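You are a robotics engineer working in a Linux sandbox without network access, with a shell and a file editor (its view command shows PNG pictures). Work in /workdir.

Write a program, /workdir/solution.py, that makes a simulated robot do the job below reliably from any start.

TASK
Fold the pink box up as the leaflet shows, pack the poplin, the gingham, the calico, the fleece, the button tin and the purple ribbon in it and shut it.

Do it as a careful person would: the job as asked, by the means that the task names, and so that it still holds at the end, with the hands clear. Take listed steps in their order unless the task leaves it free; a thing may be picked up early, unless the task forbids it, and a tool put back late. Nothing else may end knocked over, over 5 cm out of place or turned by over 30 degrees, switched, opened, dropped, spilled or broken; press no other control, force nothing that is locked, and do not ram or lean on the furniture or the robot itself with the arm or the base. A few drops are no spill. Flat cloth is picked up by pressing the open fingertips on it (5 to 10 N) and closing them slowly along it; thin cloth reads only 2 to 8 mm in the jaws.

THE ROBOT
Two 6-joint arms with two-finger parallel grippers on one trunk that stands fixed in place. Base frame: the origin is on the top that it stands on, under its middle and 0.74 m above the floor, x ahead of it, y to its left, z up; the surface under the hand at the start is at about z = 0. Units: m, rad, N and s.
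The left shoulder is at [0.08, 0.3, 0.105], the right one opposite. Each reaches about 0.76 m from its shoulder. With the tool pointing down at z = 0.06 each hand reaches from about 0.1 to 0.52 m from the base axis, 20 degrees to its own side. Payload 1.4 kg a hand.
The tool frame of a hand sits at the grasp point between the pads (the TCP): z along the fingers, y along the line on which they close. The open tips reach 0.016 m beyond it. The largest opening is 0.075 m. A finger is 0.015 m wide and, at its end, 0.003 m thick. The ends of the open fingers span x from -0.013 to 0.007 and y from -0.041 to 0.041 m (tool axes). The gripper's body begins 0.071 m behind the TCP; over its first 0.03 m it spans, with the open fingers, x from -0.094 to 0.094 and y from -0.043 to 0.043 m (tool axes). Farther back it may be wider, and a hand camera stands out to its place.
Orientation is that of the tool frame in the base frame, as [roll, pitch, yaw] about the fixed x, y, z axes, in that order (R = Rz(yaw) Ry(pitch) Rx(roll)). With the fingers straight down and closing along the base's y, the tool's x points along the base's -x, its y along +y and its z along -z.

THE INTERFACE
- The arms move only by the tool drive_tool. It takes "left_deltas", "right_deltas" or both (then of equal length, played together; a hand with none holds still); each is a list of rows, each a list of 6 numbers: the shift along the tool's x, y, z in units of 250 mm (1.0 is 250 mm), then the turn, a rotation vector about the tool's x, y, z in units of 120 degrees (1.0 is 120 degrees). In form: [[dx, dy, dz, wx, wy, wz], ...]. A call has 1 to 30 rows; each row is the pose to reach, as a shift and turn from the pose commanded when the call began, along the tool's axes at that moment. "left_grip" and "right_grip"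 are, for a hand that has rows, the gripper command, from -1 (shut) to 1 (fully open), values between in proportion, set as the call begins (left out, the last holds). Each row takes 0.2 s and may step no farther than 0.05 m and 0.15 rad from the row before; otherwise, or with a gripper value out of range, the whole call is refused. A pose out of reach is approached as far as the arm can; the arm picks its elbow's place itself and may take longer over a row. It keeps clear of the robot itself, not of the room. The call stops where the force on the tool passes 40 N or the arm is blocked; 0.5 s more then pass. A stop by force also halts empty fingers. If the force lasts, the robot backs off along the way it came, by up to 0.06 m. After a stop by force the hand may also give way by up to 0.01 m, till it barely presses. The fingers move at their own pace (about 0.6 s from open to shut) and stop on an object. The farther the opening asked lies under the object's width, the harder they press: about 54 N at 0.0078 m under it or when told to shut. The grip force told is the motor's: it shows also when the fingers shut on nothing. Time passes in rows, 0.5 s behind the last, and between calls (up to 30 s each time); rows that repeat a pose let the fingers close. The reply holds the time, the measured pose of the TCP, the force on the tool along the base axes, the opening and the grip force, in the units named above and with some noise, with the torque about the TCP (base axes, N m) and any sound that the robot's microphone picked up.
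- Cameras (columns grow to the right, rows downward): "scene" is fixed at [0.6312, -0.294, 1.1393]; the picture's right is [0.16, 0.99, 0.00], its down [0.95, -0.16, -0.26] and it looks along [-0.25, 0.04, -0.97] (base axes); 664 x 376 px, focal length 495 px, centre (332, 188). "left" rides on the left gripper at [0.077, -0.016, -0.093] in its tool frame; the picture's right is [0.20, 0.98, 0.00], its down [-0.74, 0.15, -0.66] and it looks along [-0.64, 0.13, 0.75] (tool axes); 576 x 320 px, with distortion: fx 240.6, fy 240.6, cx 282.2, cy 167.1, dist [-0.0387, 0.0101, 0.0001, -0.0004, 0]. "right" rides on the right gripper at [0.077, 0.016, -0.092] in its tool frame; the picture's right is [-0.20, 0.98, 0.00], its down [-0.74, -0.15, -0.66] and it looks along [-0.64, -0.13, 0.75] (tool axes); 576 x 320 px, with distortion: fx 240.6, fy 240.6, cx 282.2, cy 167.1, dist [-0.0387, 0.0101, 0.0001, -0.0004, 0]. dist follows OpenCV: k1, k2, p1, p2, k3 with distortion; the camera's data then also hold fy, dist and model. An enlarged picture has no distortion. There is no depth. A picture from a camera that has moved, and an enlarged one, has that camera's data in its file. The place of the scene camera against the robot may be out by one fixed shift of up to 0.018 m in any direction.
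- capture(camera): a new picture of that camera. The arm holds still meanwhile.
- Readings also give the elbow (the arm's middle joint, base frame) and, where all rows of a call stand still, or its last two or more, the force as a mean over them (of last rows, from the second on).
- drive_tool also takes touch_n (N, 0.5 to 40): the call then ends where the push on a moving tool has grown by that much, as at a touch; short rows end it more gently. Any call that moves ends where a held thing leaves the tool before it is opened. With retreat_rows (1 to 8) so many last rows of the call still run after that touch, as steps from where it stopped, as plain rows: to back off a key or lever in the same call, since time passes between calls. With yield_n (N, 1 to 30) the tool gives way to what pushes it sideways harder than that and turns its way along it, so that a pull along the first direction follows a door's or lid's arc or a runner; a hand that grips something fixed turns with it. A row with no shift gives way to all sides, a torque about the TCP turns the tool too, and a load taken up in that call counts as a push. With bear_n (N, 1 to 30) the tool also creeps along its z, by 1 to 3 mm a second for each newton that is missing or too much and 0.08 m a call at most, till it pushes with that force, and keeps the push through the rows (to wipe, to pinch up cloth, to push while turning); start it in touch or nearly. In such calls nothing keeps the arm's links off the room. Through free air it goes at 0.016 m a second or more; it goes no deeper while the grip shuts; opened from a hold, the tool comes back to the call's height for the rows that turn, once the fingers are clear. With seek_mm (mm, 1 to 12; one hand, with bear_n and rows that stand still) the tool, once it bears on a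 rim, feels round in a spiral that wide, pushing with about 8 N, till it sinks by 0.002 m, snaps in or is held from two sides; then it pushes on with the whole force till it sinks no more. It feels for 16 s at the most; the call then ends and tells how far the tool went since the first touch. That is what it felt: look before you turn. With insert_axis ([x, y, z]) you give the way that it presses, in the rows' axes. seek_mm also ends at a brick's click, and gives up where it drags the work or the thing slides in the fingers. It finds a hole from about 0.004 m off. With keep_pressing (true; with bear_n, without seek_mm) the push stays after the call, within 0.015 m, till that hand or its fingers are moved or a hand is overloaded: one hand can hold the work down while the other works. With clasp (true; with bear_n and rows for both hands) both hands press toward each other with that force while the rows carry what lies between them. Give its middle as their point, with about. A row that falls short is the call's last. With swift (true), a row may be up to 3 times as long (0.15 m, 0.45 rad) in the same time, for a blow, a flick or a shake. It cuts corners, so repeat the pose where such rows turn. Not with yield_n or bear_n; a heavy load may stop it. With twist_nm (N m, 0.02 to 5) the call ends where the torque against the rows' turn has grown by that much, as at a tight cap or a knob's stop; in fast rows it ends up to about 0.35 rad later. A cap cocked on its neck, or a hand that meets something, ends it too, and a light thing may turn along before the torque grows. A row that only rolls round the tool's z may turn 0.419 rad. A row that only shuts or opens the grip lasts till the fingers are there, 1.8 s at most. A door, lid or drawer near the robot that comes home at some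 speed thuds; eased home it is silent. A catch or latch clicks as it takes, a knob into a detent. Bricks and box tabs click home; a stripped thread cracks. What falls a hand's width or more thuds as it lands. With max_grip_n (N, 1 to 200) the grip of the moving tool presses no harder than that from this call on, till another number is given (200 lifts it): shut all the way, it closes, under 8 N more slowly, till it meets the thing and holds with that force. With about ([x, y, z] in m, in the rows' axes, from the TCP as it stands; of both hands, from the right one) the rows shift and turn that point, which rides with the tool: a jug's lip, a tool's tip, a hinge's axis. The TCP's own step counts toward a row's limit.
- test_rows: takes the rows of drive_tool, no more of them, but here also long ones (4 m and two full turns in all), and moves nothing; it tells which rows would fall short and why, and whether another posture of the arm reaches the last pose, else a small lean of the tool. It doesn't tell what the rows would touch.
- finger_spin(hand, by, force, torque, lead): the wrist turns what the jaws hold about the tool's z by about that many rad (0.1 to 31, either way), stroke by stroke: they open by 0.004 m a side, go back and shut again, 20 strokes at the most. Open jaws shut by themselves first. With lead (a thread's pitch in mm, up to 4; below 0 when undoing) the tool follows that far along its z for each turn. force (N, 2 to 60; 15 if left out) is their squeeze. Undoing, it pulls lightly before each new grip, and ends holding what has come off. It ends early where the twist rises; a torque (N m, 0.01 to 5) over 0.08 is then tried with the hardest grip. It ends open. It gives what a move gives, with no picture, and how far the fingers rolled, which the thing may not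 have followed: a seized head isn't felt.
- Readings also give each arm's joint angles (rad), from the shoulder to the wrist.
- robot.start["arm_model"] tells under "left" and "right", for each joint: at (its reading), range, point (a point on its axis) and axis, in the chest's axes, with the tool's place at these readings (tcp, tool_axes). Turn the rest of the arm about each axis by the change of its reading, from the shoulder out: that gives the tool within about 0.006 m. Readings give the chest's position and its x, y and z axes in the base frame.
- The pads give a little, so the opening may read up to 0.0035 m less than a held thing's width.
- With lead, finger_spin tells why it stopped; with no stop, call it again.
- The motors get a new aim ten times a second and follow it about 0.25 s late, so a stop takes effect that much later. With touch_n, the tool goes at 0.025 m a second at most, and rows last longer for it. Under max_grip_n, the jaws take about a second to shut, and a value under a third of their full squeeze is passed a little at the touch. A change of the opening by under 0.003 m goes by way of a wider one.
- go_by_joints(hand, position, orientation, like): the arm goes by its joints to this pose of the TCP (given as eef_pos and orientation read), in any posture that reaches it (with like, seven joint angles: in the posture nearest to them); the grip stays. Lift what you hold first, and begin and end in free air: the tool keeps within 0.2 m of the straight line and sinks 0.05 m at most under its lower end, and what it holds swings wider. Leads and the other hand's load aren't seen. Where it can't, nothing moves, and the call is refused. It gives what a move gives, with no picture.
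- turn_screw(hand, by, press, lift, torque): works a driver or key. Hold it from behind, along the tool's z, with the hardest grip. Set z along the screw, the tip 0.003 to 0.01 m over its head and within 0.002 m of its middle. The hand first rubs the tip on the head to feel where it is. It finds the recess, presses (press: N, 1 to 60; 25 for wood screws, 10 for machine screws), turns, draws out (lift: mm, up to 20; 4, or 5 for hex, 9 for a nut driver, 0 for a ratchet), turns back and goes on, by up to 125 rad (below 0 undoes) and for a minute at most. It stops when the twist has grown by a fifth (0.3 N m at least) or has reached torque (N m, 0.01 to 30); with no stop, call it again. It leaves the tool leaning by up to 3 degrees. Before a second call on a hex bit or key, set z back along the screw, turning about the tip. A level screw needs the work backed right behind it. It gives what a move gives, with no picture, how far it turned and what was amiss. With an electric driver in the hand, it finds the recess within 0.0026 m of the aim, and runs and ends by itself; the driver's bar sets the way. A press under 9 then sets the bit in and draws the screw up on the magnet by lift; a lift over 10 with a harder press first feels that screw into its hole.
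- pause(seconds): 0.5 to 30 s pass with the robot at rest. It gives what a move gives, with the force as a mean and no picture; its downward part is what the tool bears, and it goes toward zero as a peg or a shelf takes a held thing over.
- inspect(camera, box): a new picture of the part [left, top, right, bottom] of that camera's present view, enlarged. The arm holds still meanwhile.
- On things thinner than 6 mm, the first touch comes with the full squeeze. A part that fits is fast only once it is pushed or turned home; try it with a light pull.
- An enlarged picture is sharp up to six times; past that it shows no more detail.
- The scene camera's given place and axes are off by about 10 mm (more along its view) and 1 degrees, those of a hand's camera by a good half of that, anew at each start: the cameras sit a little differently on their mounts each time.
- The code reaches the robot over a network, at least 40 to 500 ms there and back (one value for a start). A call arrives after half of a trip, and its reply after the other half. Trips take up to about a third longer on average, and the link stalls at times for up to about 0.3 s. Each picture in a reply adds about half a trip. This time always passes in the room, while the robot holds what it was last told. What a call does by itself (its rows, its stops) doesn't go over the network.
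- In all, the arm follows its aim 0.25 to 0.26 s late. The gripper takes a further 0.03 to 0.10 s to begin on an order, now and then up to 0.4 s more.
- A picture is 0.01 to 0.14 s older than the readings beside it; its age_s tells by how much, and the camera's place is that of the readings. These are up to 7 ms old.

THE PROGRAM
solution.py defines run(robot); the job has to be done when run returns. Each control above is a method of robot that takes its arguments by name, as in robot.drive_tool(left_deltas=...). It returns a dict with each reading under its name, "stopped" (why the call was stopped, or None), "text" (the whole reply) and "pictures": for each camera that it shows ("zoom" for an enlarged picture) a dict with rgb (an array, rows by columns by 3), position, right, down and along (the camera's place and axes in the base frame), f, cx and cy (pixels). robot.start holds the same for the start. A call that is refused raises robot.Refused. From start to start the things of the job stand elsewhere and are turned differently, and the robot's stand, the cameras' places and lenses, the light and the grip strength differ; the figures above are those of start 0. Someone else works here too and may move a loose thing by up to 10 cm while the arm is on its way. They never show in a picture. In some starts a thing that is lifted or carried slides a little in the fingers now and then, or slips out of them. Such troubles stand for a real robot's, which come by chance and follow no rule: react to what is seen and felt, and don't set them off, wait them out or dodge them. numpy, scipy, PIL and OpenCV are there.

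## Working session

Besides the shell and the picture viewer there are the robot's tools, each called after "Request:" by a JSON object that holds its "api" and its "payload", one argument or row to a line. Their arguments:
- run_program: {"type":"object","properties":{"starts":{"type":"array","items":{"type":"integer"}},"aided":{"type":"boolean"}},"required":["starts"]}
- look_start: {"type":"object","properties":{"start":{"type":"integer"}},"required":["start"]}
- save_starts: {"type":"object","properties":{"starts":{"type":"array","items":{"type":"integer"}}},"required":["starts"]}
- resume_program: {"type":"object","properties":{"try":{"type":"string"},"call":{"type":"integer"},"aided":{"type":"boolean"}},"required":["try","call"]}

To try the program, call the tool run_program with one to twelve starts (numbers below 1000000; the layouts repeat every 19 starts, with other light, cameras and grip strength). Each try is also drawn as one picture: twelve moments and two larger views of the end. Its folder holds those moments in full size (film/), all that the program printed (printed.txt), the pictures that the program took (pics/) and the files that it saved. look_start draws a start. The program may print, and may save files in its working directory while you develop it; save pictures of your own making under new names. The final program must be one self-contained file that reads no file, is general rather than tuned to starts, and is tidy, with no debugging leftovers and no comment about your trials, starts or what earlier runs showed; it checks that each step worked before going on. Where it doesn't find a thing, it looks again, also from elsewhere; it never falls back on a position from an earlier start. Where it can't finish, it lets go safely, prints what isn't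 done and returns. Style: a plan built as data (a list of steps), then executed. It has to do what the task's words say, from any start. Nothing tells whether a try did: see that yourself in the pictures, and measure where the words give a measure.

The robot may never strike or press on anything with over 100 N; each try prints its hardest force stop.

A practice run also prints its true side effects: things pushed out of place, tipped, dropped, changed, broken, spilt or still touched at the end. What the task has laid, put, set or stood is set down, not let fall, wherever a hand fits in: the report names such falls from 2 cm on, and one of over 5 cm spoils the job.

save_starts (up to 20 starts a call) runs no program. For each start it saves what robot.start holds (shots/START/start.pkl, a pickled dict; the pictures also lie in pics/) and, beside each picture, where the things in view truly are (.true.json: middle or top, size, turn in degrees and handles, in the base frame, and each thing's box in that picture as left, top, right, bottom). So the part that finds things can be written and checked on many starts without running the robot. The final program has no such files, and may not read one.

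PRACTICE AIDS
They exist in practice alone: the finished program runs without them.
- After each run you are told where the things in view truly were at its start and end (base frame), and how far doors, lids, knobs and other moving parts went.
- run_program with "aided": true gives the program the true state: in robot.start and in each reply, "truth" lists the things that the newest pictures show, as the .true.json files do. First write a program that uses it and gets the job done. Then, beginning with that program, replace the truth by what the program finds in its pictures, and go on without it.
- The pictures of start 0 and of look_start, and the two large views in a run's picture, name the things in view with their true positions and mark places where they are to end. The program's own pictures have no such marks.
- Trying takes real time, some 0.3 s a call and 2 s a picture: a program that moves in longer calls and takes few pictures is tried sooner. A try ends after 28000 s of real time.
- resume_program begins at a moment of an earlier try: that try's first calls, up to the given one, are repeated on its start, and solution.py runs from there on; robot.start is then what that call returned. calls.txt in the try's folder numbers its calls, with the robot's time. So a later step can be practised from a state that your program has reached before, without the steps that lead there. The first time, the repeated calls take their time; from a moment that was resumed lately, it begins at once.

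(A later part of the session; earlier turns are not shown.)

```bash
cd /workdir && cat src/c_picture.py src/d_box.py
```

```text
# ---------------------------------------------------------------- pictures

MAP_CORNER, MAP_CELL = vec(-0.25, -0.95), 4 * MM
MAP = np.stack(np.meshgrid(np.arange(300), np.arange(400), 0), -1)[:, :, 0] * MAP_CELL + (*MAP_CORNER, 0)


def sample(image, pixels):
    return map_coordinates(image, [pixels[..., 1], pixels[..., 0]], order=1, mode="nearest")


def blur(image, sigma):
    return cv2.GaussianBlur(image, (0, 0), sigma)


def grow(mask, size):
    return cv2.dilate(mask.astype(np.uint8), np.ones((size, size), np.uint8)) > 0


class Picture:
    """A picture freed of distortion, its camera's pose, and what its colours tell."""

    def __init__(self, data):
        self.f, self.centre = data["f"], vec(data["cx"], data["cy"]) - 0.5
        left, _, right = np.linalg.svd(np.c_[data["right"], data["down"], data["along"]])
        self.camera = pose(data["position"], left @ right)
        self.joints = None
        rgb = np.asarray(data["rgb"], np.float32)
        if data.get("dist") is not None:
            lens = lambda fy: vec((self.f, 0, self.centre[0]), (0, fy, self.centre[1]), (0, 0, 1))
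            rgb = cv2.undistort(rgb, lens(data["fy"]), vec(*data["dist"]), None, lens(self.f))
        self.rgb = rgb
        r, g, b = cv2.split(blur(rgb, 0.8))
        total = r + g + b + 30
        self.light = np.log(total)
        self.rosy = r + b - 2 * g
        self.pink = (self.rosy > np.interp(r, (215, 245), (0.05, 0.022)) * total) & (r > b)
        self.green = (g - r > 0.035 * total) & (g >= b)
        smooth = cv2.blur(rgb, (5, 5))
        top, colour = smooth.max(2), np.ptp(smooth, axis=2)
        distant = norm(self.camera[:3, 3]) > 0.95
        robot = ((top < 125) & (colour < 14)) | (distant & (colour < 0.13 * top) & ~self.pink)
        self.hidden = np.float32(grow(~grow(~robot, 5), 11 if distant else 15))
        self.evidence = (np.float32(self.pink) - self.green) * (1 - self.hidden)

    @property
    def mat(self):
        return self.green & (self.light < np.median(self.light[self.green]) + 0.25) if self.green.any() else self.green

    @property
    def balanced(self):
        """The picture with its colour cast and brightness evened out by those of the mat."""
        return self.rgb / np.median(self.rgb[self.green], 0) * (120, 150, 133) if self.green.any() else self.rgb

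    def project(self, points):
        """The pixels of the points, and their depths."""
        local = apply(inv(self.camera), points)
        depth = np.maximum(local[..., 2], 1e-3)
        return self.centre + self.f * local[..., :2] / depth[..., None], depth

    def shows(self, pixels):
        inside = ((pixels > 4) & (pixels < vec(*self.light.shape[::-1]) - 5)).all(-1)
        return inside & (sample(self.hidden, pixels) < 0.5)

    def mapped(self, image):
        """The image laid on the map of the table, each cell weighted by how steeply the camera looks at it."""
        pixels, depth = self.project(MAP)
        steep = self.camera[2, 3] / norm(MAP - self.camera[:3, 3])
        return sample(np.float32(image), pixels) * steep * ((depth > 0.05) & self.shows(pixels))

    def from_above(self, image, corner, size, cell, height):
        """The image laid on a level plane: columns along x and rows along y, from that corner."""
        corners = vec((0, 0), (1, 0), (1, 1), (0, 1)) * size
        pixels = self.project(np.c_[corner + corners * cell, [height] * 4])[0]
        warp = cv2.getPerspectiveTransform(np.float32(pixels), np.float32(corners))
        return cv2.warpPerspective(np.float32(image), warp, tuple(size))


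# ---------------------------------------------------------------- the box
# The box's frame: the origin under the middle of its floor, x to its right, y toward the lid, z up.

CARD = 3 * MM
BALANCE = mm(0, 50, 0)


def mirrored(half):
    return half + [(-x, y) for x, y in half[::-1]]


def panel_table():
    """name: (parent, a point of the crease, the way the panel runs from it, outline), flat and in mm."""
    table = {
        "floor": (None, (0, 0), (0, 1), mirrored([(101.5, -71.6), (101.5, 71.6)])),
        "front wall": ("floor", (0, -71.6), (0, -1), mirrored([(103, -110.6), (103, -71.6)])),
        "wall top": ("front wall", (0, -110.6), (0, -1), mirrored([(99, -117.2), (99, -110.6)])),
        "inner wall": ("wall top", (0, -117.2), (0, -1), mirrored(
            [(38.8, -154), (38.8, -156.8), (73.5, -156.8), (73.5, -154), (95.8, -154), (98.8, -117.2)])),
        "back wall": ("floor", (0, 71.6), (0, 1), mirrored([(102, 71.6), (102, 110.3)])),
        "lid": ("back wall", (0, 110.3), (0, 1), mirrored([(97.4, 110.3), (97.4, 243.4)])),
        "flap": ("lid", (0, 243.4), (0, 1), mirrored([(92.6, 243.4), (80.2, 275.4)])),
    }
    for side, s in (("left", -1), ("right", 1)):
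        for name, parent, point, way, outline in (
                ("side", "floor", (101.5, 0), (1, 0), [(101.5, -68.2), (140.7, -68.2), (140.7, 68.2), (101.5, 68.2)]),
                ("front ear", f"{side} side", (122, -68.2), (0, -1),
                 [(105.2, -68.2), (105.2, -117.6), (129, -117.6), (138.8, -98.4), (138.8, -68.2)]),
                ("back ear", f"{side} side", (122, 68.2), (0, 1),
                 [(138.8, 68.2), (138.8, 95.4), (128.6, 115.4), (105.2, 115.4), (105.2, 68.2)]),
                ("wing", "lid", (96.8, 180), (1, 0), [(96.8, 119), (109.4, 124), (116.4, 131), (122.3, 140.2),
                                                      (128.1, 152), (128.1, 225.6), (96.8, 238.7)])):
            table[f"{side} {name}"] = (parent, (s * point[0], point[1]), (s * way[0], way[1]),
                                       [(s * x, y) for x, y in outline[::s]])
    return table


class Panel:
    def __init__(self, name, parent, point, way, outline):
        self.name, self.parent = name, parent
        self.crease = mm(*point, 1.5)
        self.way = vec(*way, 0)
        self.axis = np.cross(self.way, Z)
        self.outline = mm(*[(x, y, 1.5) for x, y in outline])
        rim, along = [], []
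        for a, b in zip(self.outline, np.roll(self.outline, -1, 0)):
            length = norm(b - a)
            for d in np.linspace(3 * MM, length - 3 * MM, int(length / (5 * MM))) if length > 9 * MM else []:
                rim.append(a + d * unit(b - a))
                along.append(unit(b - a))
        self.rim, self.along = np.array(rim), np.array(along)


PANELS = {name: Panel(name, *entry) for name, entry in panel_table().items()}


def lineage(name):
    return [] if name is None else [name] + lineage(PANELS[name].parent)


def in_front(camera, corners):
    """The part of a polygon that lies in front of a camera."""
    depth = apply(inv(camera), corners)[:, 2] - 0.02
    if depth.min() > 0:
        return corners
    kept = []
    for a, b, da, db in zip(corners, np.roll(corners, -1, 0), depth, np.roll(depth, -1)):
        kept += [a] * int(da > 0) + ([a + (b - a) * da / (da - db)] if da * db < 0 else [])
    return np.array(kept)


@dataclass
class Matches:
    """Points of the box's outline, each with the plane through the camera of the edge seen near it."""
    panels: np.ndarray
    points: np.ndarray
    planes: np.ndarray
    due: int


class Box:
    """Where the box is believed to lie, and how far each crease is folded."""

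    def __init__(self, T, angles=None):
        self.T = T
        self.angles = dict(angles or dict.fromkeys(PANELS, 0.0))

    def changed(self, angles):
        return Box(self.T, {**self.angles, **angles})

    def at(self, T):
        return Box(T, self.angles)

    def tipped(self, crease, angle):
        """The whole box turned about the line of a crease, so that the floor rises from it."""
        return self.at(self.T @ turned(PANELS[crease].crease, -PANELS[crease].axis * angle))

    @property
    def lid_angle(self):
        return self.angles["back wall"] + self.angles["lid"]

    def rim(self):
        frames = self.frames()
        return np.vstack([apply(frames[name], panel.rim) for name, panel in PANELS.items()])

    def frames(self):
        """For each panel, the motion from its place in the flat blank to where it is."""
        frames = {None: self.T}
        for name, panel in PANELS.items():
            frames[name] = frames[panel.parent] @ turned(panel.crease, panel.axis * self.angles[name])
        return frames

    def cover(self, picture, frames=None):
        """The part of a picture that the box should cover."""
        frames = frames or self.frames()
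        mask = np.zeros(picture.light.shape, np.float32)
        for name, panel in PANELS.items():
            for face in (-CARD / 2, CARD / 2):
                corners = in_front(picture.camera, apply(frames[name], panel.outline + face * Z))
                if len(corners) > 2:
                    cv2.fillPoly(mask, [np.int32(16 * picture.project(corners)[0])], 1, shift=4)
        return mask

    def agreement(self, pictures):
        """How many pixels the box would cover that are pink, less those that are not."""
        frames = self.frames()
        return sum(float(np.vdot(picture.evidence, self.cover(picture, frames))) for picture in pictures)

    def outline_matches(self, picture, reach):
        """Look for the box's outline within so many pixels of where it should be."""
        frames = self.frames()
        names = np.concatenate([[name] * len(panel.rim) for name, panel in PANELS.items()])
        middle = self.rim()
        along = np.vstack([panel.along @ frames[name][:3, :3].T for name, panel in PANELS.items()])
        face = np.vstack([np.tile(frames[name][:3, 2], (len(panel.rim), 1)) for name, panel in PANELS.items()])
        eye = picture.camera[:3, 3]
        out = unit(np.cross(along, middle - eye))
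        out *= np.sign((out * np.cross(along, face)).sum(1))[:, None]
        points = middle + face * np.sign((out * face).sum(1))[:, None] * CARD / 2
        pixels, depth = picture.project(points)
        across = unit((out @ picture.camera[:3, :3])[:, :2])
        beside = lambda offsets: pixels[:, None] + offsets[None, :, None] * across[:, None]
        free = sample(self.cover(picture, frames), beside(vec(2, 3.5, 5))).max(1) < 0.5
        offsets = np.arange(-reach - 1, reach + 1.1, 0.5)
        profile = sample(picture.rosy, beside(offsets))
        drop, offsets = profile[:, :-4] - profile[:, 4:], offsets[2:-2]
        best = drop.max(1)
        weight = np.maximum(drop - 0.4 * best[:, None], 0) * (abs(offsets - offsets[drop.argmax(1)][:, None]) < 2.6)
        shift = (weight * offsets).sum(1) / (weight.sum(1) + 1e-9)
        seen = pixels + across * shift[:, None]
        due = free & picture.shows(pixels) & (depth > 0.03)
        good = due & picture.shows(seen) & (best > 15) & (abs(shift) < reach - 1)
        planes = np.c_[across, -(across * (seen - picture.centre)).sum(1) / picture.f] * (picture.f / depth)[:, None]
        return Matches(names[good], points[good], planes[good], int(due.sum()))

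    def stepped(self, x, creases):
        """The box shifted (mm) and turned along its own axes, and with the creases folded further."""
        return Box(self.T @ flat(x[0] * MM, x[1] * MM, x[2]),
                   {**self.angles, **{name: self.angles[name] + d for name, d in zip(creases, x[3:])}})

    def fitted(self, pictures, doubt, moved):
        """The box as the pictures show it, and the share of its outline that they confirm.

        doubt tells by how many degrees each crease may be off, moved by how many mm the whole box.
        """
        creases = list(doubt)
        spread = np.r_[moved, moved, moved / 3, list(doubt.values())]
        x = np.zeros(len(spread))
        for size in (1, 1, 0.5, 0.25, 0.12):
            for i in np.flatnonzero(spread * size > 1):
                trials = [x + np.eye(len(x))[i] * spread[i] * size * k for k in (0, -0.5, 0.5, -1, 1)]
                x = max(trials, key=lambda t: self.stepped(t, creases).agreement(pictures) - 10 * norm(t / spread) ** 2)
        for reach in (12, 8, 6, 4, 4):
            box = self.stepped(x, creases)
            matches = [box.outline_matches(picture, reach) for picture in pictures]
            rows, errors = map(np.concatenate, zip(*[box.equations(*pair, creases) for pair in zip(pictures, matches)]))
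            change = np.zeros(len(x))
            for _ in range(6):
                weights = 0.2 / (1 + ((errors + rows @ change) * 4 / reach) ** 2)
                normal = rows.T @ (weights[:, None] * rows) + np.diag(spread ** -2.0)
                change = -np.linalg.solve(normal, rows.T @ (weights * errors) + x / spread ** 2)
            x = x + change
        share = (abs(errors + rows @ change) < 2).sum() / (20 + sum(found.due for found in matches))
        return self.stepped(x, creases), share

    def searched(self, pictures):
        """The box at the place within 0.14 m at which it covers the pink in the pictures best."""
        box = self
        for shift, turn, count in ((28, 15, 5), (10, 5, 2)):
            steps = range(-count, count + 1)
            box = max((box.at(box.T @ flat(a * shift * MM, b * shift * MM, c * turn))
                       for a in steps for b in steps for c in steps[1:-1]), key=lambda b: b.agreement(pictures))
        return box

    def equations(self, picture, found, creases):
        """The misfit of each matched point in pixels, and how it changes with each number of stepped()."""
        points, normals = found.points, found.planes @ picture.camera[:3, :3].T
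        frames = self.frames()
        columns = [normals @ self.T[:3, :2] * MM, np.cross(points - self.T[:3, 3], normals)[:, 2:] * DEG]
        for name in creases:
            moves = np.isin(found.panels, [other for other in PANELS if name in lineage(other)])
            lever = points - apply(frames[name], PANELS[name].crease)
            columns.append((moves * (np.cross(lever, normals) @ frames[name][:3, :3] @ PANELS[name].axis) * DEG)[:, None])
        return np.hstack(columns), (normals * (points - picture.camera[:3, 3])).sum(1)
```

```bash
cd /workdir && cat src/g_folding.py src/h_shutting.py
```

```text
# ---------------------------------------------------------------- ways to move and fold the box
# Each planner yields the ways in which a hand could do a thing, the most wanted first.

MIDDLE_SPOTS, ANY_SPIN = mm((0, 50, 3), (0, -10, 3), (-50, 20, 3)), range(-90, 270, 45)
CORNER_SPOTS, LENGTHWISE = mm((-112, 184, 3), (112, 184, 3), (-118, -55, 3), (118, -55, 3)), (0, 180)
ROLLED = {"front wall": 90, "wall top": 85, "inner wall": 95}
UNROLLED = {"front wall": 52, "wall top": 56, "inner wall": 61}     # how the wall springs back if it does not lock
LEANS = (0, 5, -5, 10, -10, 15, -15, 20, -20, 25, -25, 30, -30, 35, -35, 40, -40)


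@dataclass
class Pinch:
    """Come with open jaws, shut them at work[0], do the work, dwell, come back, let go and leave."""
    approach: list
    work: list
    back: list
    retreat: list
    result: Box
    gap: float = 24
    dwell: float = 0

    def __iter__(self):
        return iter(self.approach + self.work + self.back)


@dataclass
class Strokes:
    """Poses that a hand takes one by one, each with an opening of the jaws."""
    steps: list

    def __iter__(self):
        return (T for T, _ in self.steps)


def ease(arm, way):
    return min(arm.slack(T) for T in way)


def easiest(arm, ways, enough=0.08):
    """The first way that the arm follows with ease, or else the one that suits it best."""
    best, most = None, 0.01
    for way in ways:
        slack = ease(arm, way)
        if slack > enough:
            return way
        if slack > most:
            best, most = way, slack
    if best is None:
        raise Failed(f"the work is out of the {arm.side} arm's reach")
    return best


def set_by(angle):
    """Where a crease comes to rest after it has been bent to an angle."""
    return 0.7 * (angle - 24)


def moved_along(box, T, *shift):
    return pose(box.T[:3, :3] @ mm(*shift)) @ T


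def on_panel(box, name, along, depth, lean, flip):
    """The hand with a panel between its pads, the tips depth mm from the crease and along mm along it."""
    panel = PANELS[name]
    R = axes_along(-panel.way, flip * panel.axis) @ rot(-Y * lean)
    return box.frames()[name] @ tip_at(panel.crease + (along * panel.axis + depth * panel.way) * MM, R)


def on_ear(box, name, height, lean, flip):
    """The hand from above with an upright ear between its pads, the tips height mm over the floor."""
    ear = PANELS[name]
    side = PANELS[ear.parent]
    R = axes_along(-side.way - ear.way * np.tan(lean * DEG), -flip * ear.way)
    return box.frames()[name] @ tip_at(vec(side.crease[0], *ear.crease[1:]) + (side.way * height + ear.way * 37) * MM, R)


def swivel(box, spot, angle):
    """The flat blank's way as a spot of it is dragged round: friction makes it turn about a point beyond its middle."""
    lever = (spot - BALANCE) * LEVEL
    pivot = BALANCE - lever * (0.125 / norm(lever)) ** 2
    return [box.T @ turned(pivot, Z * a) for a in np.linspace(0, angle, 6)]


def slides(arm, way, spots, spins, force=8):
    """Press the open fingertips on a spot of the flat blank, and lead it along a way."""
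    for spot, spin, lean in itertools.product(spots, spins, (0, 8)):
        poses = [T @ tip_at(spot, rot(Z * spin) @ DOWN @ rot(-Y * lean)) for T in way]
        poses = [between(poses[0], T, 1.2) for T in poses]      # the card trails behind the fingertips
        pulls = [0.45 * unit(B[:3, 3] - A[:3, 3]) for A, B in zip(poses, poses[1:])]
        yield ([raised(poses[0], 40), poses[0], arm.pressing(poses[0], -Z * force)]
               + [arm.pressing(T, (pull - Z) * force) for T, pull in zip(poses, pulls[:1] + pulls)]
               + [poses[-1], raised(poses[-1], 40)])


def side_lifts(arm, box, name, top=118):
    """Fork a flat side where it hangs over the table's edge, and bend it up."""
    s = PANELS[name].axis[1]
    for lean in range(10, 50, 2):
        def at(angle, depth, lift=1):
            return raised(on_panel(box.changed({name: angle}), name, -40 * s, depth, lean, s), lift)

        yield Pinch([at(40, 28, 30), at(40, 28, 0), at(40, 3, 0)], [at(a, 15) for a in np.linspace(40, top, 9)],
                    [at(a, 15) for a in np.linspace(top, 70, 5)], [at(70, 55)],
                    box.changed({name: set_by(top)}), gap=OPEN, dwell=3)


def carries(arm, box, way):
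    """Take the box by a side wall, and lead it along a way just above the table."""
    for lean, name, flip in itertools.product(LEANS, ("left side", "right side"), (1, -1)):
        held = box.changed({name: min(box.angles[name], 86)})

        def at(T, depth=16):
            return on_panel(held.at(T), name, 0, depth, lean, flip)

        yield Pinch([at(way[0], 60), at(way[0])], [at(way[0])] + [raised(at(T), 5) for T in way],
                    [at(way[-1])], [at(way[-1], 60)], box.at(way[-1]), gap=30)


def side_folds(arm, box, name, top=152):
    """Fold a raised side far over, so that it springs back upright, with its ears a little splayed."""
    start = box.angles[name]
    result = box.changed({name: 88, **{ear: -16 for ear, panel in PANELS.items() if panel.parent == name}})
    for lean in LEANS:
        def at(angle, depth=19):
            return on_panel(box.changed({name: angle}), name, 0, depth, lean, PANELS[name].axis[1])

        yield Pinch([at(start, 55), at(start)], [arm.pressing(at(a), -Z) for a in np.linspace(start, top, 10)],
                    [at(a) for a in np.linspace(top, 92, 6)], [at(92, 55)], result, gap=30, dwell=15)


def ear_folds(arm, box, name, top=150):
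    """Turn an ear far in: lifted over the edge of the wall under it, then pressing the box down so that it stays."""
    start, side = box.angles[name], PANELS[name].parent
    for lean, flip in ((0, 1), (15, -1), (10, -1), (0, -1), (10, 1), (-10, 1), (-10, -1)):
        def at(angle, height=15, lift=0):
            return on_ear(box.changed({name: angle, side: 87}).tipped(name, -lift), name, height, lean, flip)

        def bearing(angle):
            return arm.pressing(at(angle, lift=3), -Z * np.interp(angle, (30, 90), (0, 3)))

        yield Pinch([at(start, 55), at(start)], [at(start)] + [bearing(a) for a in np.linspace(start, top, 13)],
                    [bearing(a) for a in np.linspace(top, 98, 7)[1:]] + [at(95)], [at(95, 55)],
                    box.changed({name: 89}), gap=24 if start < 30 else 44, dwell=10)


def front_wall_bends(arm, box, top=62):
    """Tip the box over its flat front wall, which then stands off the table."""
    def at(angle, height=12):
        held = box.changed({"left front ear": 90, "left side": 88}).tipped("front wall", angle)
        return on_ear(held, "left front ear", height, 10, -1)

    yield Pinch([at(0, 55), at(0)], [arm.pressing(at(a), -Z * min(3, a / 8)) for a in (0, 5, 25, 45, top)],
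                [at(a) for a in (40, 25, 10, 0)], [at(0, 55)], box.changed({"front wall": set_by(top)}), dwell=12)


def front_wall_folds(arm, box, top=91):
    start = box.angles["front wall"]

    def at(angle, depth=27):
        return on_panel(box.changed({"front wall": angle}), "front wall", 0, depth, 10, -1)

    steep = at(max(start + 2, 29))[:3, :3]
    approach = [tip_at(apply(at(*place), TIP), steep) for place in ((start, 105), (start, 50), (start + 2, 27))]
    yield Pinch(approach, approach[-1:] + [arm.pressing(at(a), -Z * 1.5) for a in np.linspace(max(start, 40), top, 5)],
                [at(a) for a in (80, 65, 52)], [at(52, 105)], box.changed({"front wall": set_by(top)}), dwell=20)


def wall_top_folds(arm, box, top=84):
    wall, start = box.angles["front wall"], box.angles["wall top"]

    def at(wall, angle, depth=2):
        return on_panel(box.changed({"front wall": wall, "wall top": angle}), "wall top", 0, depth, 10, -1)

    work = [arm.pressing(at(62, a), -Z * 3) for a in np.linspace(start, top, 4)[1:]]
    yield Pinch([at(wall, start, 60), at(wall, start)], [at(wall, start)] + work, [at(wall, top / 2)],
                [at(wall, top / 2, 60)], box.changed({"wall top": set_by(top)}), dwell=1)


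def rolls(arm, box):
    """With the jaws astride the front wall, one finger pushes its end down into the tray and draws it near."""
    def hand(angle):
        return on_panel(box.changed({"front wall": angle}), "front wall", 0, 0, 5, -1)[:3, :3]

    def push(wall, top, inner, slant, force, place, finger):
        frame = box.changed({"front wall": wall, "wall top": top, "inner wall": inner}).frames()["inner wall"]
        return arm.pressing(tip_at(apply(frame, place), hand(slant), finger), -Z * force, finger), 50

    def draw(y, z, gap, force):
        return arm.pressing(tip_at(apply(box.T, mm(0, y, z)), hand(90), mm(0, -gap / 2, 16)), -Z * force), gap

    wall, top, inner = (box.angles[name] for name in ROLLED)
    end, face = mm(0, -154, 0), mm(0, -144, 0)
    back, heel, tip = mm(0, -31, 6), mm(0, -28, 16), mm(0, -25, 16)
    over = [push(*row) for row in (
        (wall, top, 0, 130, 2, end, back), (wall - 2, 56, 3, 130, 3.5, end, back), (58, 68, 5, 130, 4.5, end, back),
        (78, 66, 5, 130, 4.5, end, back), (92, 66, 5, 120, 4.5, face, heel), (92, 76, 8, 110, 5, face, heel),
        (90, 90, 10, 95, 6, face, tip), (90, 90, 25, 90, 7, face, tip))]
    near = [draw(*row) for row in ((-40, 20, 38, 7), (-44, 17, 31, 7), (-50, 13, 23, 7), (-50, 9, 23, 10), (-50, 10, 23, 0))]
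    yield Strokes([(raised(over[0][0], 22), 50)] + over + near)


def straddles(arm, box):
    """Come astride the rolled front wall from above."""
    for lean, flip in itertools.product(LEANS, (-1, 1)):
        T = moved_along(box, on_panel(box, "front wall", 0, 9, 5 + lean, flip), 0, 4, 0)
        yield Strokes([(raised(T, 50), 30), (T, 30)])


def presses(arm, point, force, jaws):
    """Come from above, and push down on a point with the fingertips, the jaws' line along a direction."""
    for lean, flip in itertools.product(LEANS, (1, -1)):
        T = tip_at(point, axes_along(-Z, flip * np.cross(jaws, Z)) @ rot(Y * lean), mm(-3, 0, 16))
        yield [raised(T, 30), arm.pressing(T, -Z * 2), arm.pressing(T, -Z * force), T, raised(T, 30)]


def back_wall_bends(arm, box, top=78):
    """Tip the tray over the flat back wall, which then stands off the table with the lid."""
    for flip in (-1, 1):
        def at(angle, depth=15):
            return on_panel(box.changed({"right side": 86}).tipped("back wall", angle), "right side", -20, depth, 15 * flip, flip)

        yield Pinch([at(0, 55), at(0)], [arm.pressing(at(a), -Z * min(2, a / 10)) for a in np.linspace(0, top, 14)],
                    [at(a) for a in np.linspace(top, 0, 14)], [at(0, 55)],
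                    box.changed({"back wall": set_by(top)}), gap=30, dwell=10)


def lid_edge_folds(arm, box, name, top, dwell):
    """Fold the flap, with the lid laid on the table for it, or a wing, where it is."""
    start, end = box.angles[name], set_by(top) + 2
    hand, lowered = (start, box.lid_angle) if name == "flap" else (max(start, 33), 0)
    for lean, flip in itertools.product(LEANS, (1, -1)):
        def at(angle, t=0, depth=19):
            return on_panel(box.changed({name: angle}).tipped("back wall", lowered * min(t, 1)), name, 0, depth, lean, flip)

        grasp = at(hand, 0, 19 - 31.5 * (1 - np.cos((hand - start) * DEG)))
        yield Pinch([at(hand, 0, 55), grasp], [grasp] + [at(hand + (top - hand) * t, 1.3 * t) for t in np.linspace(0, 1, 10)],
                    [at(top + (end - top) * min(1, 1.3 * t), 1 - t) for t in np.linspace(0, 1, 6)], [at(end, 0, 55)],
                    box.changed({name: set_by(top)}), gap=42, dwell=dwell)


# ---------------------------------------------------------------- ways to shut the lid

# The lid's angle, how far from the lid's middle the inner fingertip stands on it (mm),
# the slant of the jaws' line against the lid, and the outer finger's push on the wing (N).
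ASTRIDE = (141, 54, 25)
SQUEEZE_ROWS = ((141, 54, 25, 0), (140, 46, 25, 0.8), (135, 43, 28, 1.3), (132, 37.6, 31, 1.8), (131, 31, 33, 2.2),
                (131, 25.5, 33, 2.5), (134, 25, 33, 2.5))
LOWERING_ROWS = ((141, 26, 33, 2.3), (150, 27, 33, 2), (158, 32, 33, 1.6))
# The lid's angle, the opening of the jaws (mm), the hand's lean, and its push down and to the front (N).
FLAP_ROWS = ((159, 56, 25, 2, 0), (160, 48, 25, 2, -0.3), (161, 41, 25, 2, -0.6), (163, 35, 25, 2, -0.6),
             (167, 35, 25, 2.2, -0.6), (171, 35, 25, 2.2, -0.3), (173, 40, 12, 2.2, 0), (176, 45, 0, 2.2, 0),
             (180, 45, -3, 2.5, 0))


@dataclass
class Cage:
    """How one hand comes astride a wing, presses it in, lowers the lid and leaves."""
    lean: float
    flip: int
    approach: list
    aims: list
    squeeze: list
    lowering: list
    retreat: list

    def __iter__(self):
        return iter(self.approach + self.squeeze + self.lowering)


def lid_frame(box, angle, wall):
    return box.changed({"back wall": wall, "lid": angle - wall}).frames()["lid"]


def astride(box, lid, s, slant, lean, flip):
    """The orientation of a hand astride a wing, and the corner of the inner fingertip that meets the lid."""
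    jaws = flip * lid[:3, :3] @ vec(-s * np.cos(slant * DEG), 0, -np.sin(slant * DEG))
    across = unit(np.cross(jaws, box.T[:3, :3] @ rot(X * lean) @ -Z))
    return np.c_[across, jaws, np.cross(across, jaws)], mm(7 if across @ lid[:3, 2] > 0 else -13, flip * OPEN / 2, 16)


def holds(arm, box):
    """Bear on the front wall with the fingers' slanting edges, clear of the lid's way and of the other arm."""
    for lean, aside in itertools.product((30, 35, 40, 45), (10, 5, 0)):
        R = rot(X * lean) @ rot(-aside * vec(0, 0.75, 0.66)) @ axes_along(-Z, Y)
        T = box.T @ tip_at(mm(-62, -65, 42.5), R, mm(-13, 0, 9))
        yield [T @ pose(mm(0, 0, -40)), T, arm.pressing(T, -Z * 5)]


def cages(arm, box):
    s = -1 if arm.side == "left" else 1
    for lean, flip in itertools.product((0, 10, 20), (-1, 1)):
        def at(angle, x, slant):
            lid = lid_frame(box, angle, 88)
            return tip_at(apply(lid, mm(s * x, 212, 0)), *astride(box, lid, s, slant, lean, flip))

        def pushing(rows):
            return [arm.pressing(at(*row), box.T[:3, :3] @ vec(-s * push, -0.3, -0.3), mm(0, -flip * OPEN / 2, 8))
                    for *row, push in rows]

        approach = [moved_along(box, at(*ASTRIDE), s * out, 0, up) for out, up in ((18, 25), (18, 2), (0, 0))]
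        retreat = [moved_along(box, at(157, 47, 28), s * out, 0, up) for out, up in ((0, 0), (5, 40), (100, 40))]
        yield Cage(lean, flip, approach, [at(*row[:3]) for row in SQUEEZE_ROWS], pushing(SQUEEZE_ROWS),
                   pushing(LOWERING_ROWS), [arm.within_reach(T) for T in retreat])


def swings(arm, box, cage):
    """Hook the inner finger behind the lid's far edge, and draw the lid over till the hand stands astride it."""
    start = box.lid_angle

    def frame(angle):
        return lid_frame(box, angle, min(88, box.angles["back wall"] + 0.55 * (angle - start)))

    for first_lean in range(0, 50, 5):
        def at(angle):
            lid, lean = frame(angle), np.interp(angle, (110, 138), (first_lean, cage.lean))
            R, corner = astride(box, frame(138), 1, 28, lean, cage.flip)
            on_top = np.clip((angle - lean - 85) / 30, 0, 1)
            point = (1 - on_top) * (apply(lid, mm(68, 244, 0)) + R @ TIP) + on_top * apply(lid, mm(63.5, 212, 0))
            return arm.pressing(tip_at(point, R, corner), lid[:3, 2] * 0.7 * min(1, abs(angle - start) / 60))

        yield ([moved_along(box, at(start), 0, 20, up) for up in (55, 0)]
               + [at(angle) for angle in np.linspace(start, 135, 13)] + [arm.pressing(cage.approach[-1], -1.2 * (Z + box.T[:3, 1]))])


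def flap_tucks(arm, box):
    """One fingertip bears on the lid while the jaws shut, so that the other draws the flap in."""
    for tilt, spin in itertools.product((0, 5, -5, 10, -10), (0, 180)):
        def at(angle, gap, lean, force, pull=0):
            R = box.T[:3, :3] @ rot(X * lean) @ rot(Z * spin) @ DOWN @ rot(Y * tilt)
            rear = mm(0, np.sign(R[:, 1] @ box.T[:3, 1]) * gap / 2, 16)
            T = tip_at(apply(lid_frame(box, angle, 90), mm(0, 211, 0)), R, rear)
            return arm.pressing(T, -Z * force - box.T[:3, 1] * pull, rear), gap

        (first, wide), (last, narrow) = at(box.lid_angle, *FLAP_ROWS[0][1:3], 0), at(*FLAP_ROWS[-1][:3], 0)
        yield Strokes([(raised(first, 45), wide), (first, wide)] + [at(*row) for row in FLAP_ROWS]
                      + [at(*FLAP_ROWS[-1][:3], 7, 1.5), (last, narrow), (raised(last, 45), narrow)])
```

```bash
cd /workdir && cat src/j_job.py src/k_plan.py
```

```text
# ---------------------------------------------------------------- the job

SURE, LIKELY = 0.65, 0.45       # shares of the box's outline that the pictures confirm
ALIKE, FAINTLY = 0.33, 0.25     # how much like itself a thing has to look: anywhere, and where it is expected


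def viewpoints(arm, target, above=80):
    """Poses from which the hand's camera looks at a point, from different sides."""
    for back, spin in itertools.product((0.1, 0.17, 0.04), (0, 45, -45, 90, -90)):
        R = arm.facing(target, 5, spin)
        T = arm.within_reach(pose(target * LEVEL + back * unit(R[:, 0] * LEVEL) + Z * max(125, above + 16) * MM, R))
        if arm.slack(T) > 0.03 and apply(T, HAND_HULL)[:, 0].min() > min(0.16, target[0] - 0.07):
            yield T


class Job:
    """The steps of the work. Each looks at what is there, can be tried again, and checks its effect."""

    def __init__(self, robot):
        self.body = Body(robot)
        self.left, self.right = self.body.arms
        self.table = Table(self.right.foot)
        self.things = things_to_pack()
        self.box = None
        self.instead = None     # how the box may be instead, if the work since it was last seen has gone otherwise
        self.doubt = {}         # by how many degrees the creases that were worked since then may be off

    # ---- getting about

    @property
    def headroom(self):
        """The height (mm) above which a hand is clear of the box, however its creases have come to rest."""
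        if not self.box:
            return 50
        boxes = [self.box.changed({name: self.box.angles[name] + k * spread for name, spread in self.doubt.items()})
                 for k in (-2, -1, 0, 1)]
        return max(25, *(box.rim()[:, 2].max() / MM for box in boxes + [self.instead])) + 25

    def other(self, arm):
        return self.left if arm is self.right else self.right

    def travel(self, arm, T, **options):
        self.body.travel(arm, T, self.headroom, **options)

    def park(self, arm):
        if not arm.parked:
            self.body.travel(arm, arm.parking, max(self.headroom, 90))

    def let_go(self):
        """Open the jaws a little, and draw the hands straight back."""
        for arm in self.body.arms:
            if not arm.parked and apply(arm.goal, TIP)[2] < self.headroom * MM:
                self.body.relax(arm)
                self.body.move(arm, [arm.now], gap=min(OPEN, arm.gap + 20), rest=3, max_grip_n=200)
                self.body.move(arm, [arm.within_reach(raised(arm.goal @ pose(mm(0, 0, -45)), 5))], step=15)

    def withdraw(self):
        self.let_go()
        for arm in self.body.arms:
            self.park(arm)

    def recover(self):
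        self.let_go()
        if self.box:
            self.doubt = {name: 25 for name in self.doubt}
            self.look()

    # ---- looking

    def view(self, arm, T):
        self.travel(arm, T, gap=OPEN)
        return self.body.picture(arm)

    def calibrate(self):
        """Find the flat blank, fit the arms and the cameras to what they see of it, and map the table round it."""
        body, left, right = self.body, self.left, self.right
        for arm in body.arms:
            arm.adopt(*arm.nominal)
            self.park(arm)
        hint = find_blank([body.picture()])
        tours = {right: [self.view(right, P) for P in calibration_poses(right, hint, 12)]}
        T = fit_arm_and_blank(right, tours[right], hint)
        self.park(right)
        tours[left] = [self.view(left, P) for P in calibration_poses(left, T, 10)]
        fit_arm(left, tours[left], T)
        self.park(left)
        scene = body.picture()
        place_camera(scene, T, (1, 0.3), (6, 4, 4), (25, 1.5))
        points = (vec(0.28, -0.62, 0), vec(0.48, -0.5, 0), vec(0.48, -0.15, 0), vec(0.28, -0.03, 0), T[:3, 3])
        views = [self.view(right, P) for point in points for P in itertools.islice(viewpoints(right, point, 130), 1)]
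        blank, share = Box(T).fitted(views[-1:], {}, 20)
        if share < LIKELY or (apart(blank.T, T) > vec(7 * MM, 2)).any():
            raise Failed("the blank has been moved")
        for arm, pictures in tours.items():
            for picture in pictures:
                picture.camera = arm.true_pose(picture.joints) @ arm.mount
        body.scene_camera = scene.camera
        self.box = self.instead = Box(T)
        self.table.update(tours[right] + tours[left] + views + [scene, body.picture()], self.box)

    def look(self):
        """Find the box again, and how far the creases in doubt are folded; what is surprising, from more sides."""
        self.park(self.left)
        if self.box.angles["back wall"] > 10:
            self.doubt = {"back wall": 4, **self.doubt}
        views, box, share = [], None, 0
        for T in itertools.islice(viewpoints(self.right, self.box.T[:3, 3], self.headroom), 3):
            views.append(self.view(self.right, T))
            pictures = [self.body.picture()] + views
            box, share = self.box.fitted(pictures, self.doubt, 20)
            if share < SURE:
                guesses = [self.box, self.instead, self.box.searched(pictures[:2]), self.instead.searched(pictures[:2])]
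                box, share = max((guess.fitted(pictures, self.doubt, 20) for guess in guesses), key=lambda fit: fit[1])
            if share >= SURE and all(abs(box.angles[name] - self.box.angles[name]) < 12 for name in self.doubt):
                break
        if share < LIKELY:
            raise Failed("the box is not to be seen as it should be")
        self.box, self.instead, self.doubt = box, box, {}

    def check_box(self, picture):
        """Make sure that the box has stayed where it was while a hand was on its way."""
        box, share = self.box.fitted([self.body.picture(), picture], {}, 15)
        shift, turn = apart(box.T, self.box.T)
        if shift > 7 * MM or turn > 3 or share < LIKELY / 2:
            raise Failed("the box has moved")

    def come_to_box(self, arm, T, gap):
        self.travel(arm, T, gap=gap)
        self.check_box(self.body.picture(arm))

    def expect(self, name, least):
        if self.box.angles[name] < least:
            self.doubt = {name: 15}
            raise Failed(f"the {name} stands at {self.box.angles[name]:.0f} degrees")

    # ---- moving the box

    def slide(self, way, spots=MIDDLE_SPOTS, spins=ANY_SPIN):
        arm = self.right
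        poses = easiest(arm, slides(arm, way, spots, spins))
        self.come_to_box(arm, poses[0], OPEN)
        self.body.move(arm, poses[:-2], step=15, turn=5, rest=1)
        self.body.move(arm, poses[-2:])
        self.box = self.box.at(way[-1])
        self.look()

    def turn_blank(self, angle):
        """Shift the flat blank to where there is room for it, and turn it by a corner."""
        def option(spot):
            way = swivel(self.box, spot, angle)
            shift, cost = self.table.clearing(map(Box, way), [apply(T, spot) for T in way])
            ways = slides(self.right, [shift @ T for T in way], [spot], LENGTHWISE)
            return cost + 5 * max(0, 0.15 - max(ease(self.right, poses) for poses in ways)), shift, spot

        for allowance in (0.012, 0.025, 0.025, np.inf):
            _, shift, spot = min(map(option, CORNER_SPOTS), key=lambda entry: entry[0])
            if norm(shift[:3, 3]) < allowance:
                return self.slide(swivel(self.box, spot, angle), [spot], LENGTHWISE)
            self.slide([self.box.T, shift @ self.box.T])

    def slide_to_edge(self):
        """Slide the flat blank till its front half hangs over the table's edge."""
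        goal = self.table.clear_place(self.box.at(flat(self.table.edge, -0.33, 90)))
        for _ in range(16):
            miss, turn = (goal - self.box.T)[:3, 3], wrap(90 - yaw_of(self.box.T))
            if abs(turn) > (7 if norm(miss) < 0.06 else 4):
                self.turn_blank(np.clip(turn, -40, 40))
            elif abs(miss[0]) > 0.008 or abs(miss[1]) > 0.025:
                self.slide(self.table.way(self.box, pose(miss) @ self.box.T))
            else:
                return
        raise Failed("the blank does not follow the fingertips")

    def pinch(self, arm, plan):
        body = self.body
        self.come_to_box(arm, plan.approach[0], plan.gap)
        body.move(arm, plan.approach[1:], step=15, rest=1)
        body.move(arm, plan.work[:1], gap=0, rest=4)
        if not 0.8 < arm.gap < 5:
            raise Failed("the jaws have missed the card")
        self.instead = plan.result
        self.doubt = {name: 15 for name, angle in plan.result.angles.items() if angle != self.box.angles[name]}
        body.move(arm, plan.work[1:], step=25, turn=6, rest=1)
        if plan.dwell:
            body.wait(plan.dwell)
        if arm.gap < 0.8:
            raise Failed("the card has slipped from the jaws")
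        self.box = plan.result
        body.move(arm, plan.back, step=25, rest=1)
        body.grip(arm, 22)
        body.move(arm, [arm.within_reach(T) for T in plan.retreat])

    def bring(self, station):
        """Carry the box to where the arms can do the next thing, unless it lies about there."""
        for _ in range(4):
            goal = self.table.clear_place(self.box.at(flat(*station)))
            shift, turn = apart(self.box.T, goal)
            if shift < 0.02 and turn < 6:
                return
            way = self.table.way(self.box, goal, share=1 / (turn // 72 + 1))
            self.pinch(self.right, easiest(self.right, carries(self.right, self.box, way)))
            self.look()
        raise Failed("the box does not go where it is carried")

    # ---- folding

    def fold(self, name, least, planner, *arguments):
        """Fold a crease so far that it comes to rest at the least angle or more."""
        arm = self.left if name == "left wing" else self.right
        if self.box.angles[name] < least:
            plan = easiest(arm, planner(arm, self.box, *arguments))
            self.park(self.other(arm))
            self.pinch(arm, plan)
            self.look()
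            self.limit(name, plan.result.angles[name] + 9)
        self.expect(name, least)

    def limit(self, name, most):
        """Whatever the pictures suggest, a crease rests no farther in than the fold can have left it."""
        self.box = self.instead = self.box.changed({name: min(self.box.angles[name], most)})

    def turn_ear(self, name):
        """An ear hardly shows against the box, but it falls short by most of what the box has turned along with it."""
        lay = self.box.T
        self.fold(name, 75, ear_folds, name)
        self.limit(name, 89 - 0.7 * apart(lay, self.box.T)[1])
        self.expect(name, 75)

    def follow(self, arm, strokes, step):
        self.come_to_box(arm, *strokes[0])
        for T, gap in strokes[1:]:
            self.body.brush(arm, T, gap, step=step, turn=4, rest=1)

    def roll(self):
        """Roll the front wall over the ears, and lock its tabs in their slots."""
        arm = self.right
        rolled = self.box.changed({**ROLLED, **dict.fromkeys(("left side", "right side", "left front ear", "right front ear"), 90)})
        if self.box.angles["front wall"] < 78:
            self.follow(arm, easiest(arm, rolls(arm, self.box)).steps, step=8)
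        else:
            self.follow(arm, easiest(arm, straddles(arm, rolled)).steps, step=15)
        self.box, self.instead, self.doubt = rolled, rolled.changed(UNROLLED), {"front wall": 10}
        self.squeeze_wall()
        self.look()
        self.expect("front wall", 78)
        self.seat_wall()

    def squeeze_wall(self):
        """A hard squeeze brings the tabs over their slots, and light ones let them drop in; then the wall pushes no more."""
        arm, body = self.right, self.body
        for _ in range(5):
            for gap in (0, 9, 8.6, 9):
                body.brush(arm, arm.now, gap, rest=10)
                thickness = arm.gap
                body.grip(arm, 14)
            if arm.squeeze < 1.2:
                break
        body.grip(arm, 22 if arm.squeeze < 1.2 else OPEN)
        body.move(arm, [raised(arm.goal, 50)], step=15)
        if not 6 < thickness < 12:
            raise Failed("the front wall does not lie round the ears")

    def seat_wall(self):
        """Press the rolled wall down till its tabs click and its top lies level."""
        arm, body = self.right, self.body
        above, *down, touch, clear = easiest(arm, presses(arm, apply(self.box.T, mm(0, -66, 42)), 22, self.box.T[:3, 0]))
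        self.come_to_box(arm, above, OPEN)
        body.settle(arm, above)
        body.move(arm, down, step=6, rest=1)
        body.wait(6)
        borne = abs(arm.lag(touch)[2]) < 10
        body.move(arm, [touch, clear], step=10)
        if not borne or body.clicks < 2:
            self.instead, self.doubt = self.box.changed(UNROLLED), {"front wall": 10}
            raise Failed("the front wall's tabs have not clicked home")
        self.look()

    # ---- packing

    def bearing(self, thing, picture, point):
        """The height of what a thing lies on: the box's floor or a cloth in it, the bare mat, or else the board."""
        local = apply(inv(self.box.T), point) / MM
        if (abs(local[:2]) < (100, 70)).all():
            under = [other.slot for other in self.things if other.slot and not other.round and other is not thing]
            return max([3] + [z + 16 for x, _, z in under if abs(x - local[0]) < 25]) * MM
        pixels = picture.project(np.array([point * LEVEL + rot(Z * a) @ mm(48, 0, 0) for a in range(0, 360, 10)]))[0]
        mat, lit = (sample(np.float32(mask), pixels).sum() for mask in (picture.mat, picture.rgb.max(2) > 100))
        return 0 if mat > 0.65 * lit else BOARD

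    def sight(self, thing, picture, middle, reach, least=FAINTLY):
        """Note where a thing lies, if the picture shows it within reach of a point."""
        T, likeness = thing.seen_in(picture, middle, reach)
        if likeness > least / 2:
            T, likeness = thing.seen_in(picture, vec(*T[:2, 3], self.bearing(thing, picture, T[:3, 3])), 0.025)
        on_cloth = any(other.found and not other.round and norm((other.T - T)[:2, 3]) < 0.036 for other in self.things)
        thing.found = likeness > least * (1.35 if thing.round and on_cloth else 1) and T[0, 3] < self.table.edge
        if thing.found:
            thing.T = T

    def views_of(self, point, first, count):
        """Pictures of a point on the table, taken by a hand from different sides."""
        arm = self.left if point[1] > -0.05 else self.right
        for T in itertools.islice(viewpoints(arm, point, self.headroom), first, first + count):
            self.park(self.other(arm))
            yield self.view(arm, T)

    def find_things(self):
        """Look for the things whose place isn't known: where they were last, then all over the table."""
        def search(last):
            for picture in [] if last is None else self.views_of(last[:3, 3], 0, 3):
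                yield picture, vec(*last[:2, 3], BOARD), 0.11, FAINTLY
            for view, y, x in itertools.product((0, 1, 2), (0.1, 0.23, -0.03, -0.17), (0.36, 0.24)):
                for picture in self.views_of(vec(x, y, 0), view, 1):
                    yield picture, vec(x, y, BOARD), 0.15, FAINTLY if view == 2 else ALIKE

        views = search(next((thing.T for thing in self.things if not thing.found), None))
        while missing := [thing for thing in self.things if not thing.found]:
            view = next(views, None)
            if not view:
                raise Failed(f"the {missing[0].name} is nowhere to be seen")
            for thing in missing:
                self.sight(thing, *view)

    def ways_to_take(self, arm, thing, goal):
        rim = self.box.rim()
        others = np.vstack([other.rim() for other in self.things if other.name != thing.name])
        return transfers(arm, thing, goal, rim[rim[:, 2] > 0.03], others)

    def carrier(self, thing, goal):
        """The arm that takes a thing to a goal with the least lean of its hand, and that lean: 90 if neither can."""
        leans = [(arm, next((abs(way.lean) for way in self.ways_to_take(arm, thing, goal) if ease(arm, way) > 0.08), 90))
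                 for arm in (self.right, self.left)]
        return min(leans, key=lambda pair: pair[1])

    def in_box(self, slot):
        return self.box.T @ pose(mm(*slot), rot(Z * 90))

    def pick(self, arm, thing, goal):
        """Take hold of a thing where the hand's own camera sees it from right above."""
        body, expected = self.body, thing.T
        self.park(self.other(arm))
        picture = self.view(arm, easiest(arm, self.ways_to_take(arm, thing, goal)).carry[0])
        self.sight(thing, picture, expected[:3, 3], 0.11)
        if not thing.found or apart(expected, thing.T)[0] > 0.03:
            raise Failed(f"the {thing.name} is not where it was seen")
        plan = easiest(arm, self.ways_to_take(arm, thing, goal))
        self.travel(arm, plan.carry[0], gap=plan.gap, rest=1)
        body.settle(arm, plan.carry[0])
        thing.found = False
        body.move(arm, [plan.grasp], step=12, rest=1)
        if arm.lag(plan.grasp)[2] > 10:
            raise Failed(f"the fingers do not get down beside the {thing.name}")
        body.settle(arm, plan.grasp, 3, tries=1)
        body.grip(arm, 0, max_grip_n=25)
        if not 36 < arm.gap < 48:
            raise Failed(f"the jaws have missed the {thing.name}")
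        return plan

    def set_down(self, arm, T, above):
        self.body.move(arm, [T], step=10, rest=1)
        self.body.grip(arm, 51, max_grip_n=200)
        self.body.move(arm, [above], step=15)

    def transfer(self, arm, thing, goal):
        body = self.body
        plan = self.pick(arm, thing, goal)
        over, in_hand = plan.carry[-1], inv(plan.place) @ goal
        try:
            body.move(arm, plan.carry[:1], step=15, rest=1)
            body.move(arm, plan.carry[1:], step=25, rest=1)
            body.settle(arm, over, 2)
            picture = body.picture(arm)
            self.check_box(picture)
            held = (arm.now @ in_hand)[:3, 3]
            T, likeness = thing.seen_in(picture, held, 0.025)
            back = pose((held - T[:3, 3]) * (likeness > FAINTLY and norm(held - T[:3, 3]) > 5 * MM))
            body.move(arm, [back @ over])
            self.set_down(arm, back @ plan.place, over)
        except Slipped:
            thing.T = arm.now @ in_hand
            raise
        except Failed:
            body.move(arm, [raised(arm.goal, (over - arm.goal)[2, 3] / MM), plan.carry[0]], step=25, rest=1)
            self.set_down(arm, plan.grasp, plan.carry[0])
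            raise
        thing.T = goal
        body.grip(arm, OPEN)
        self.sight(thing, body.picture(arm), goal[:3, 3], 0.06)
        self.find_things()
        if apart(goal, thing.T)[0] > 0.012:
            raise Failed(f"the {thing.name} does not lie where it was put")

    def pass_on(self, thing, goal):
        """Put a thing on the bare mat, at a place from which a hand can take it on to a goal."""
        places = [flat(x, y, yaw) for x in np.arange(0.2, 0.42, 0.04) for y in np.arange(-0.1, 0.2, 0.04) for yaw in (0, 60, 120)]
        for place in sorted(places, key=lambda place: apart(place, goal)[0]):
            others = np.vstack([self.box.rim()] + [other.T[:3, 3] for other in self.things])
            if min(self.table.room_at(place[None, :3, 3])[0] + 0.025, norm((others - place[:3, 3]) * LEVEL).min()) > 0.07:
                arm, lean = self.carrier(thing, place)
                if lean < 90 and self.carrier(replace(thing, T=place), goal)[1] < 30:
                    return self.transfer(arm, thing, place)
        raise Failed(f"the {thing.name} is out of reach")

    def pack(self, name):
        thing = next(thing for thing in self.things if thing.name == name)
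        self.find_things()
        lean = functools.cache(lambda i, slot: self.carrier(self.things[i], self.in_box(slot))[1])
        rest = range(self.things.index(thing), len(self.things))
        slot = min(layouts(self.things), key=lambda slots: sum(lean(i, slots[i]) ** 2 for i in rest))[rest[0]]
        goal = self.in_box(slot)
        if lean(rest[0], slot) == 90:
            self.pass_on(thing, goal)
        self.transfer(self.carrier(thing, goal)[0], thing, goal)
        thing.T, thing.slot = goal, slot

    # ---- shutting the lid

    def swing_lid(self, cage):
        """The left hand holds the tray down while the right one brings the lid over it."""
        body, left, right = self.body, self.left, self.right
        swing, hold = easiest(right, swings(right, self.box, cage), 0.06), easiest(left, holds(left, self.box), 0.06)
        self.come_to_box(right, swing[0], OPEN)
        self.come_to_box(left, hold[0], 50)
        body.move(left, hold[1:], step=12, rest=1)
        self.doubt = {"back wall": 12, "lid": 20, "left wing": 15, "right wing": 15}
        body.move(right, swing[1:], step=12, rest=1)
        body.move(left, [hold[1], hold[0], moved_along(self.box, hold[0], -130, 0, 10)], step=15)

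    def tuck_wings(self):
        """With the jaws astride the lid's side edges, the hands press the wings in and lower the lid."""
        body, left = self.body, self.left
        if self.box.lid_angle > 135:
            return
        self.doubt = {"back wall": 8, "lid": 3, "left wing": 8, "right wing": 8}
        self.look()
        cage = [easiest(arm, cages(arm, self.box), 0.06) for arm in body.arms]
        self.swing_lid(cage[1])
        above, *down = cage[0].approach
        body.move(left, left.swing_to(left.goal, moved_along(self.box, above, -80, 0, 0)) + [above], gap=OPEN, step=20)
        body.settle(left, above)
        body.move(left, down, step=10)
        for row, aims in zip(zip(cage[0].squeeze, cage[1].squeeze), zip(cage[0].aims, cage[1].aims)):
            body.move_together(body.arms, [row], step=5, turn=2, rest=1)
            for arm, T in zip(body.arms, aims):
                arm.correct(T, 0.5)
        body.move_together(body.arms, zip(cage[0].lowering, cage[1].lowering), step=5, turn=2, rest=1)
        body.move_together(body.arms, zip(cage[0].retreat, cage[1].retreat), step=10)
        self.box = self.box.changed({"back wall": 88, "lid": 65, "left wing": 87, "right wing": 87})
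        self.look()
        self.expect("lid", 135 - self.box.angles["back wall"])

    def shut(self):
        """Draw the flap in behind the front wall, and press the lid home."""
        arm, body = self.right, self.body
        self.tuck_wings()
        *tuck, (pressed, _), (home, _), (above, _) = easiest(arm, flap_tucks(arm, self.box)).steps
        self.doubt = {"back wall": 5, "lid": 12}
        self.follow(arm, tuck, step=5)
        if arm.lag(home)[2] > 8:
            raise Failed("the lid does not go down")
        body.move(arm, [pressed], step=6, rest=1)
        body.wait(20)
        body.move(arm, [home, above], step=10)
        self.box = self.box.changed(dict.fromkeys(("back wall", "lid", "flap"), 90))
        self.look()
        self.expect("back wall", 84)
        self.expect("lid", 176 - self.box.angles["back wall"])


# ---------------------------------------------------------------- the plan

# Where the box has to lie for the arms to reach their work: x, y and its turn.
AT_EDGE = "half over the table's edge"
FOR_SIDES = (0.41, -0.33, 90)
FOR_FRONT = (0.35, -0.39, 185)
FOR_BACK_EARS = (0.38, -0.33, 150)
FOR_BACK_WALL = (0.421, -0.308, 138)
BETWEEN_ARMS = (0.31, -0.17, 268)

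# What is to be done, where the box lies for it, the step that does it, and that step's arguments.
PLAN = [
    ("find the blank", None, Job.calibrate),
    ("lift the left side", AT_EDGE, Job.fold, "left side", 45, side_lifts, "left side"),
    ("lift the right side", AT_EDGE, Job.fold, "right side", 45, side_lifts, "right side"),
    ("fold the left side up", FOR_SIDES, Job.fold, "left side", 80, side_folds, "left side"),
    ("fold the right side up", FOR_SIDES, Job.fold, "right side", 80, side_folds, "right side"),
    ("turn the right front ear in", FOR_FRONT, Job.turn_ear, "right front ear"),
    ("turn the left front ear in", FOR_FRONT, Job.turn_ear, "left front ear"),
    ("lift the front wall", FOR_FRONT, Job.fold, "front wall", 15, front_wall_bends),
    ("fold the front wall up", FOR_FRONT, Job.fold, "front wall", 38, front_wall_folds),
    ("bend the front wall over", FOR_FRONT, Job.fold, "wall top", 20, wall_top_folds),
    ("roll the front wall in", FOR_FRONT, Job.roll),
    ("turn the right back ear in", FOR_BACK_EARS, Job.turn_ear, "right back ear"),
    ("turn the left back ear in", FOR_BACK_EARS, Job.turn_ear, "left back ear"),
    ("raise the back wall", FOR_BACK_WALL, Job.fold, "back wall", 28, back_wall_bends),
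    ("fold the flap", FOR_BACK_WALL, Job.fold, "flap", 78, lid_edge_folds, "flap", 150, 15),
    ("fold the right wing", BETWEEN_ARMS, Job.fold, "right wing", 38, lid_edge_folds, "right wing", 97, 1),
    ("fold the left wing", BETWEEN_ARMS, Job.fold, "left wing", 38, lid_edge_folds, "left wing", 97, 1),
    ("pack the poplin", BETWEEN_ARMS, Job.pack, "poplin"),
    ("pack the gingham", BETWEEN_ARMS, Job.pack, "gingham"),
    ("pack the calico", BETWEEN_ARMS, Job.pack, "calico"),
    ("pack the fleece", BETWEEN_ARMS, Job.pack, "fleece"),
    ("pack the button tin", BETWEEN_ARMS, Job.pack, "button tin"),
    ("pack the purple ribbon", BETWEEN_ARMS, Job.pack, "purple ribbon"),
    ("tuck the lid's wings in", BETWEEN_ARMS, Job.tuck_wings),
    ("shut the lid", None, Job.shut),
]
ATTEMPTS = 6


def carry_out(job, place, action, *arguments):
    """Do one step of the plan; after a failure, let go, look at what there is now and try again."""
    for attempt in range(ATTEMPTS):
        try:
            if attempt:
                job.recover()
            if place is AT_EDGE:
                job.slide_to_edge()
            elif place:
                job.bring(place)
            return action(job, *arguments)
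        except Failed:
            if attempt == ATTEMPTS - 1:
                raise


def run(robot):
    job = Job(robot)
    for number, (title, *step) in enumerate(PLAN):
        try:
            carry_out(job, *step)
        except Failed as failure:
            print(f"Could not {title}: {failure}.")
            print("Not done:", "; ".join(step[0] for step in PLAN[number:]))
            break
    else:
        print("The box is folded, packed and shut.")
    try:
        job.withdraw()
    except Failed as failure:
        print(f"The hands could not be parked: {failure}.")
```

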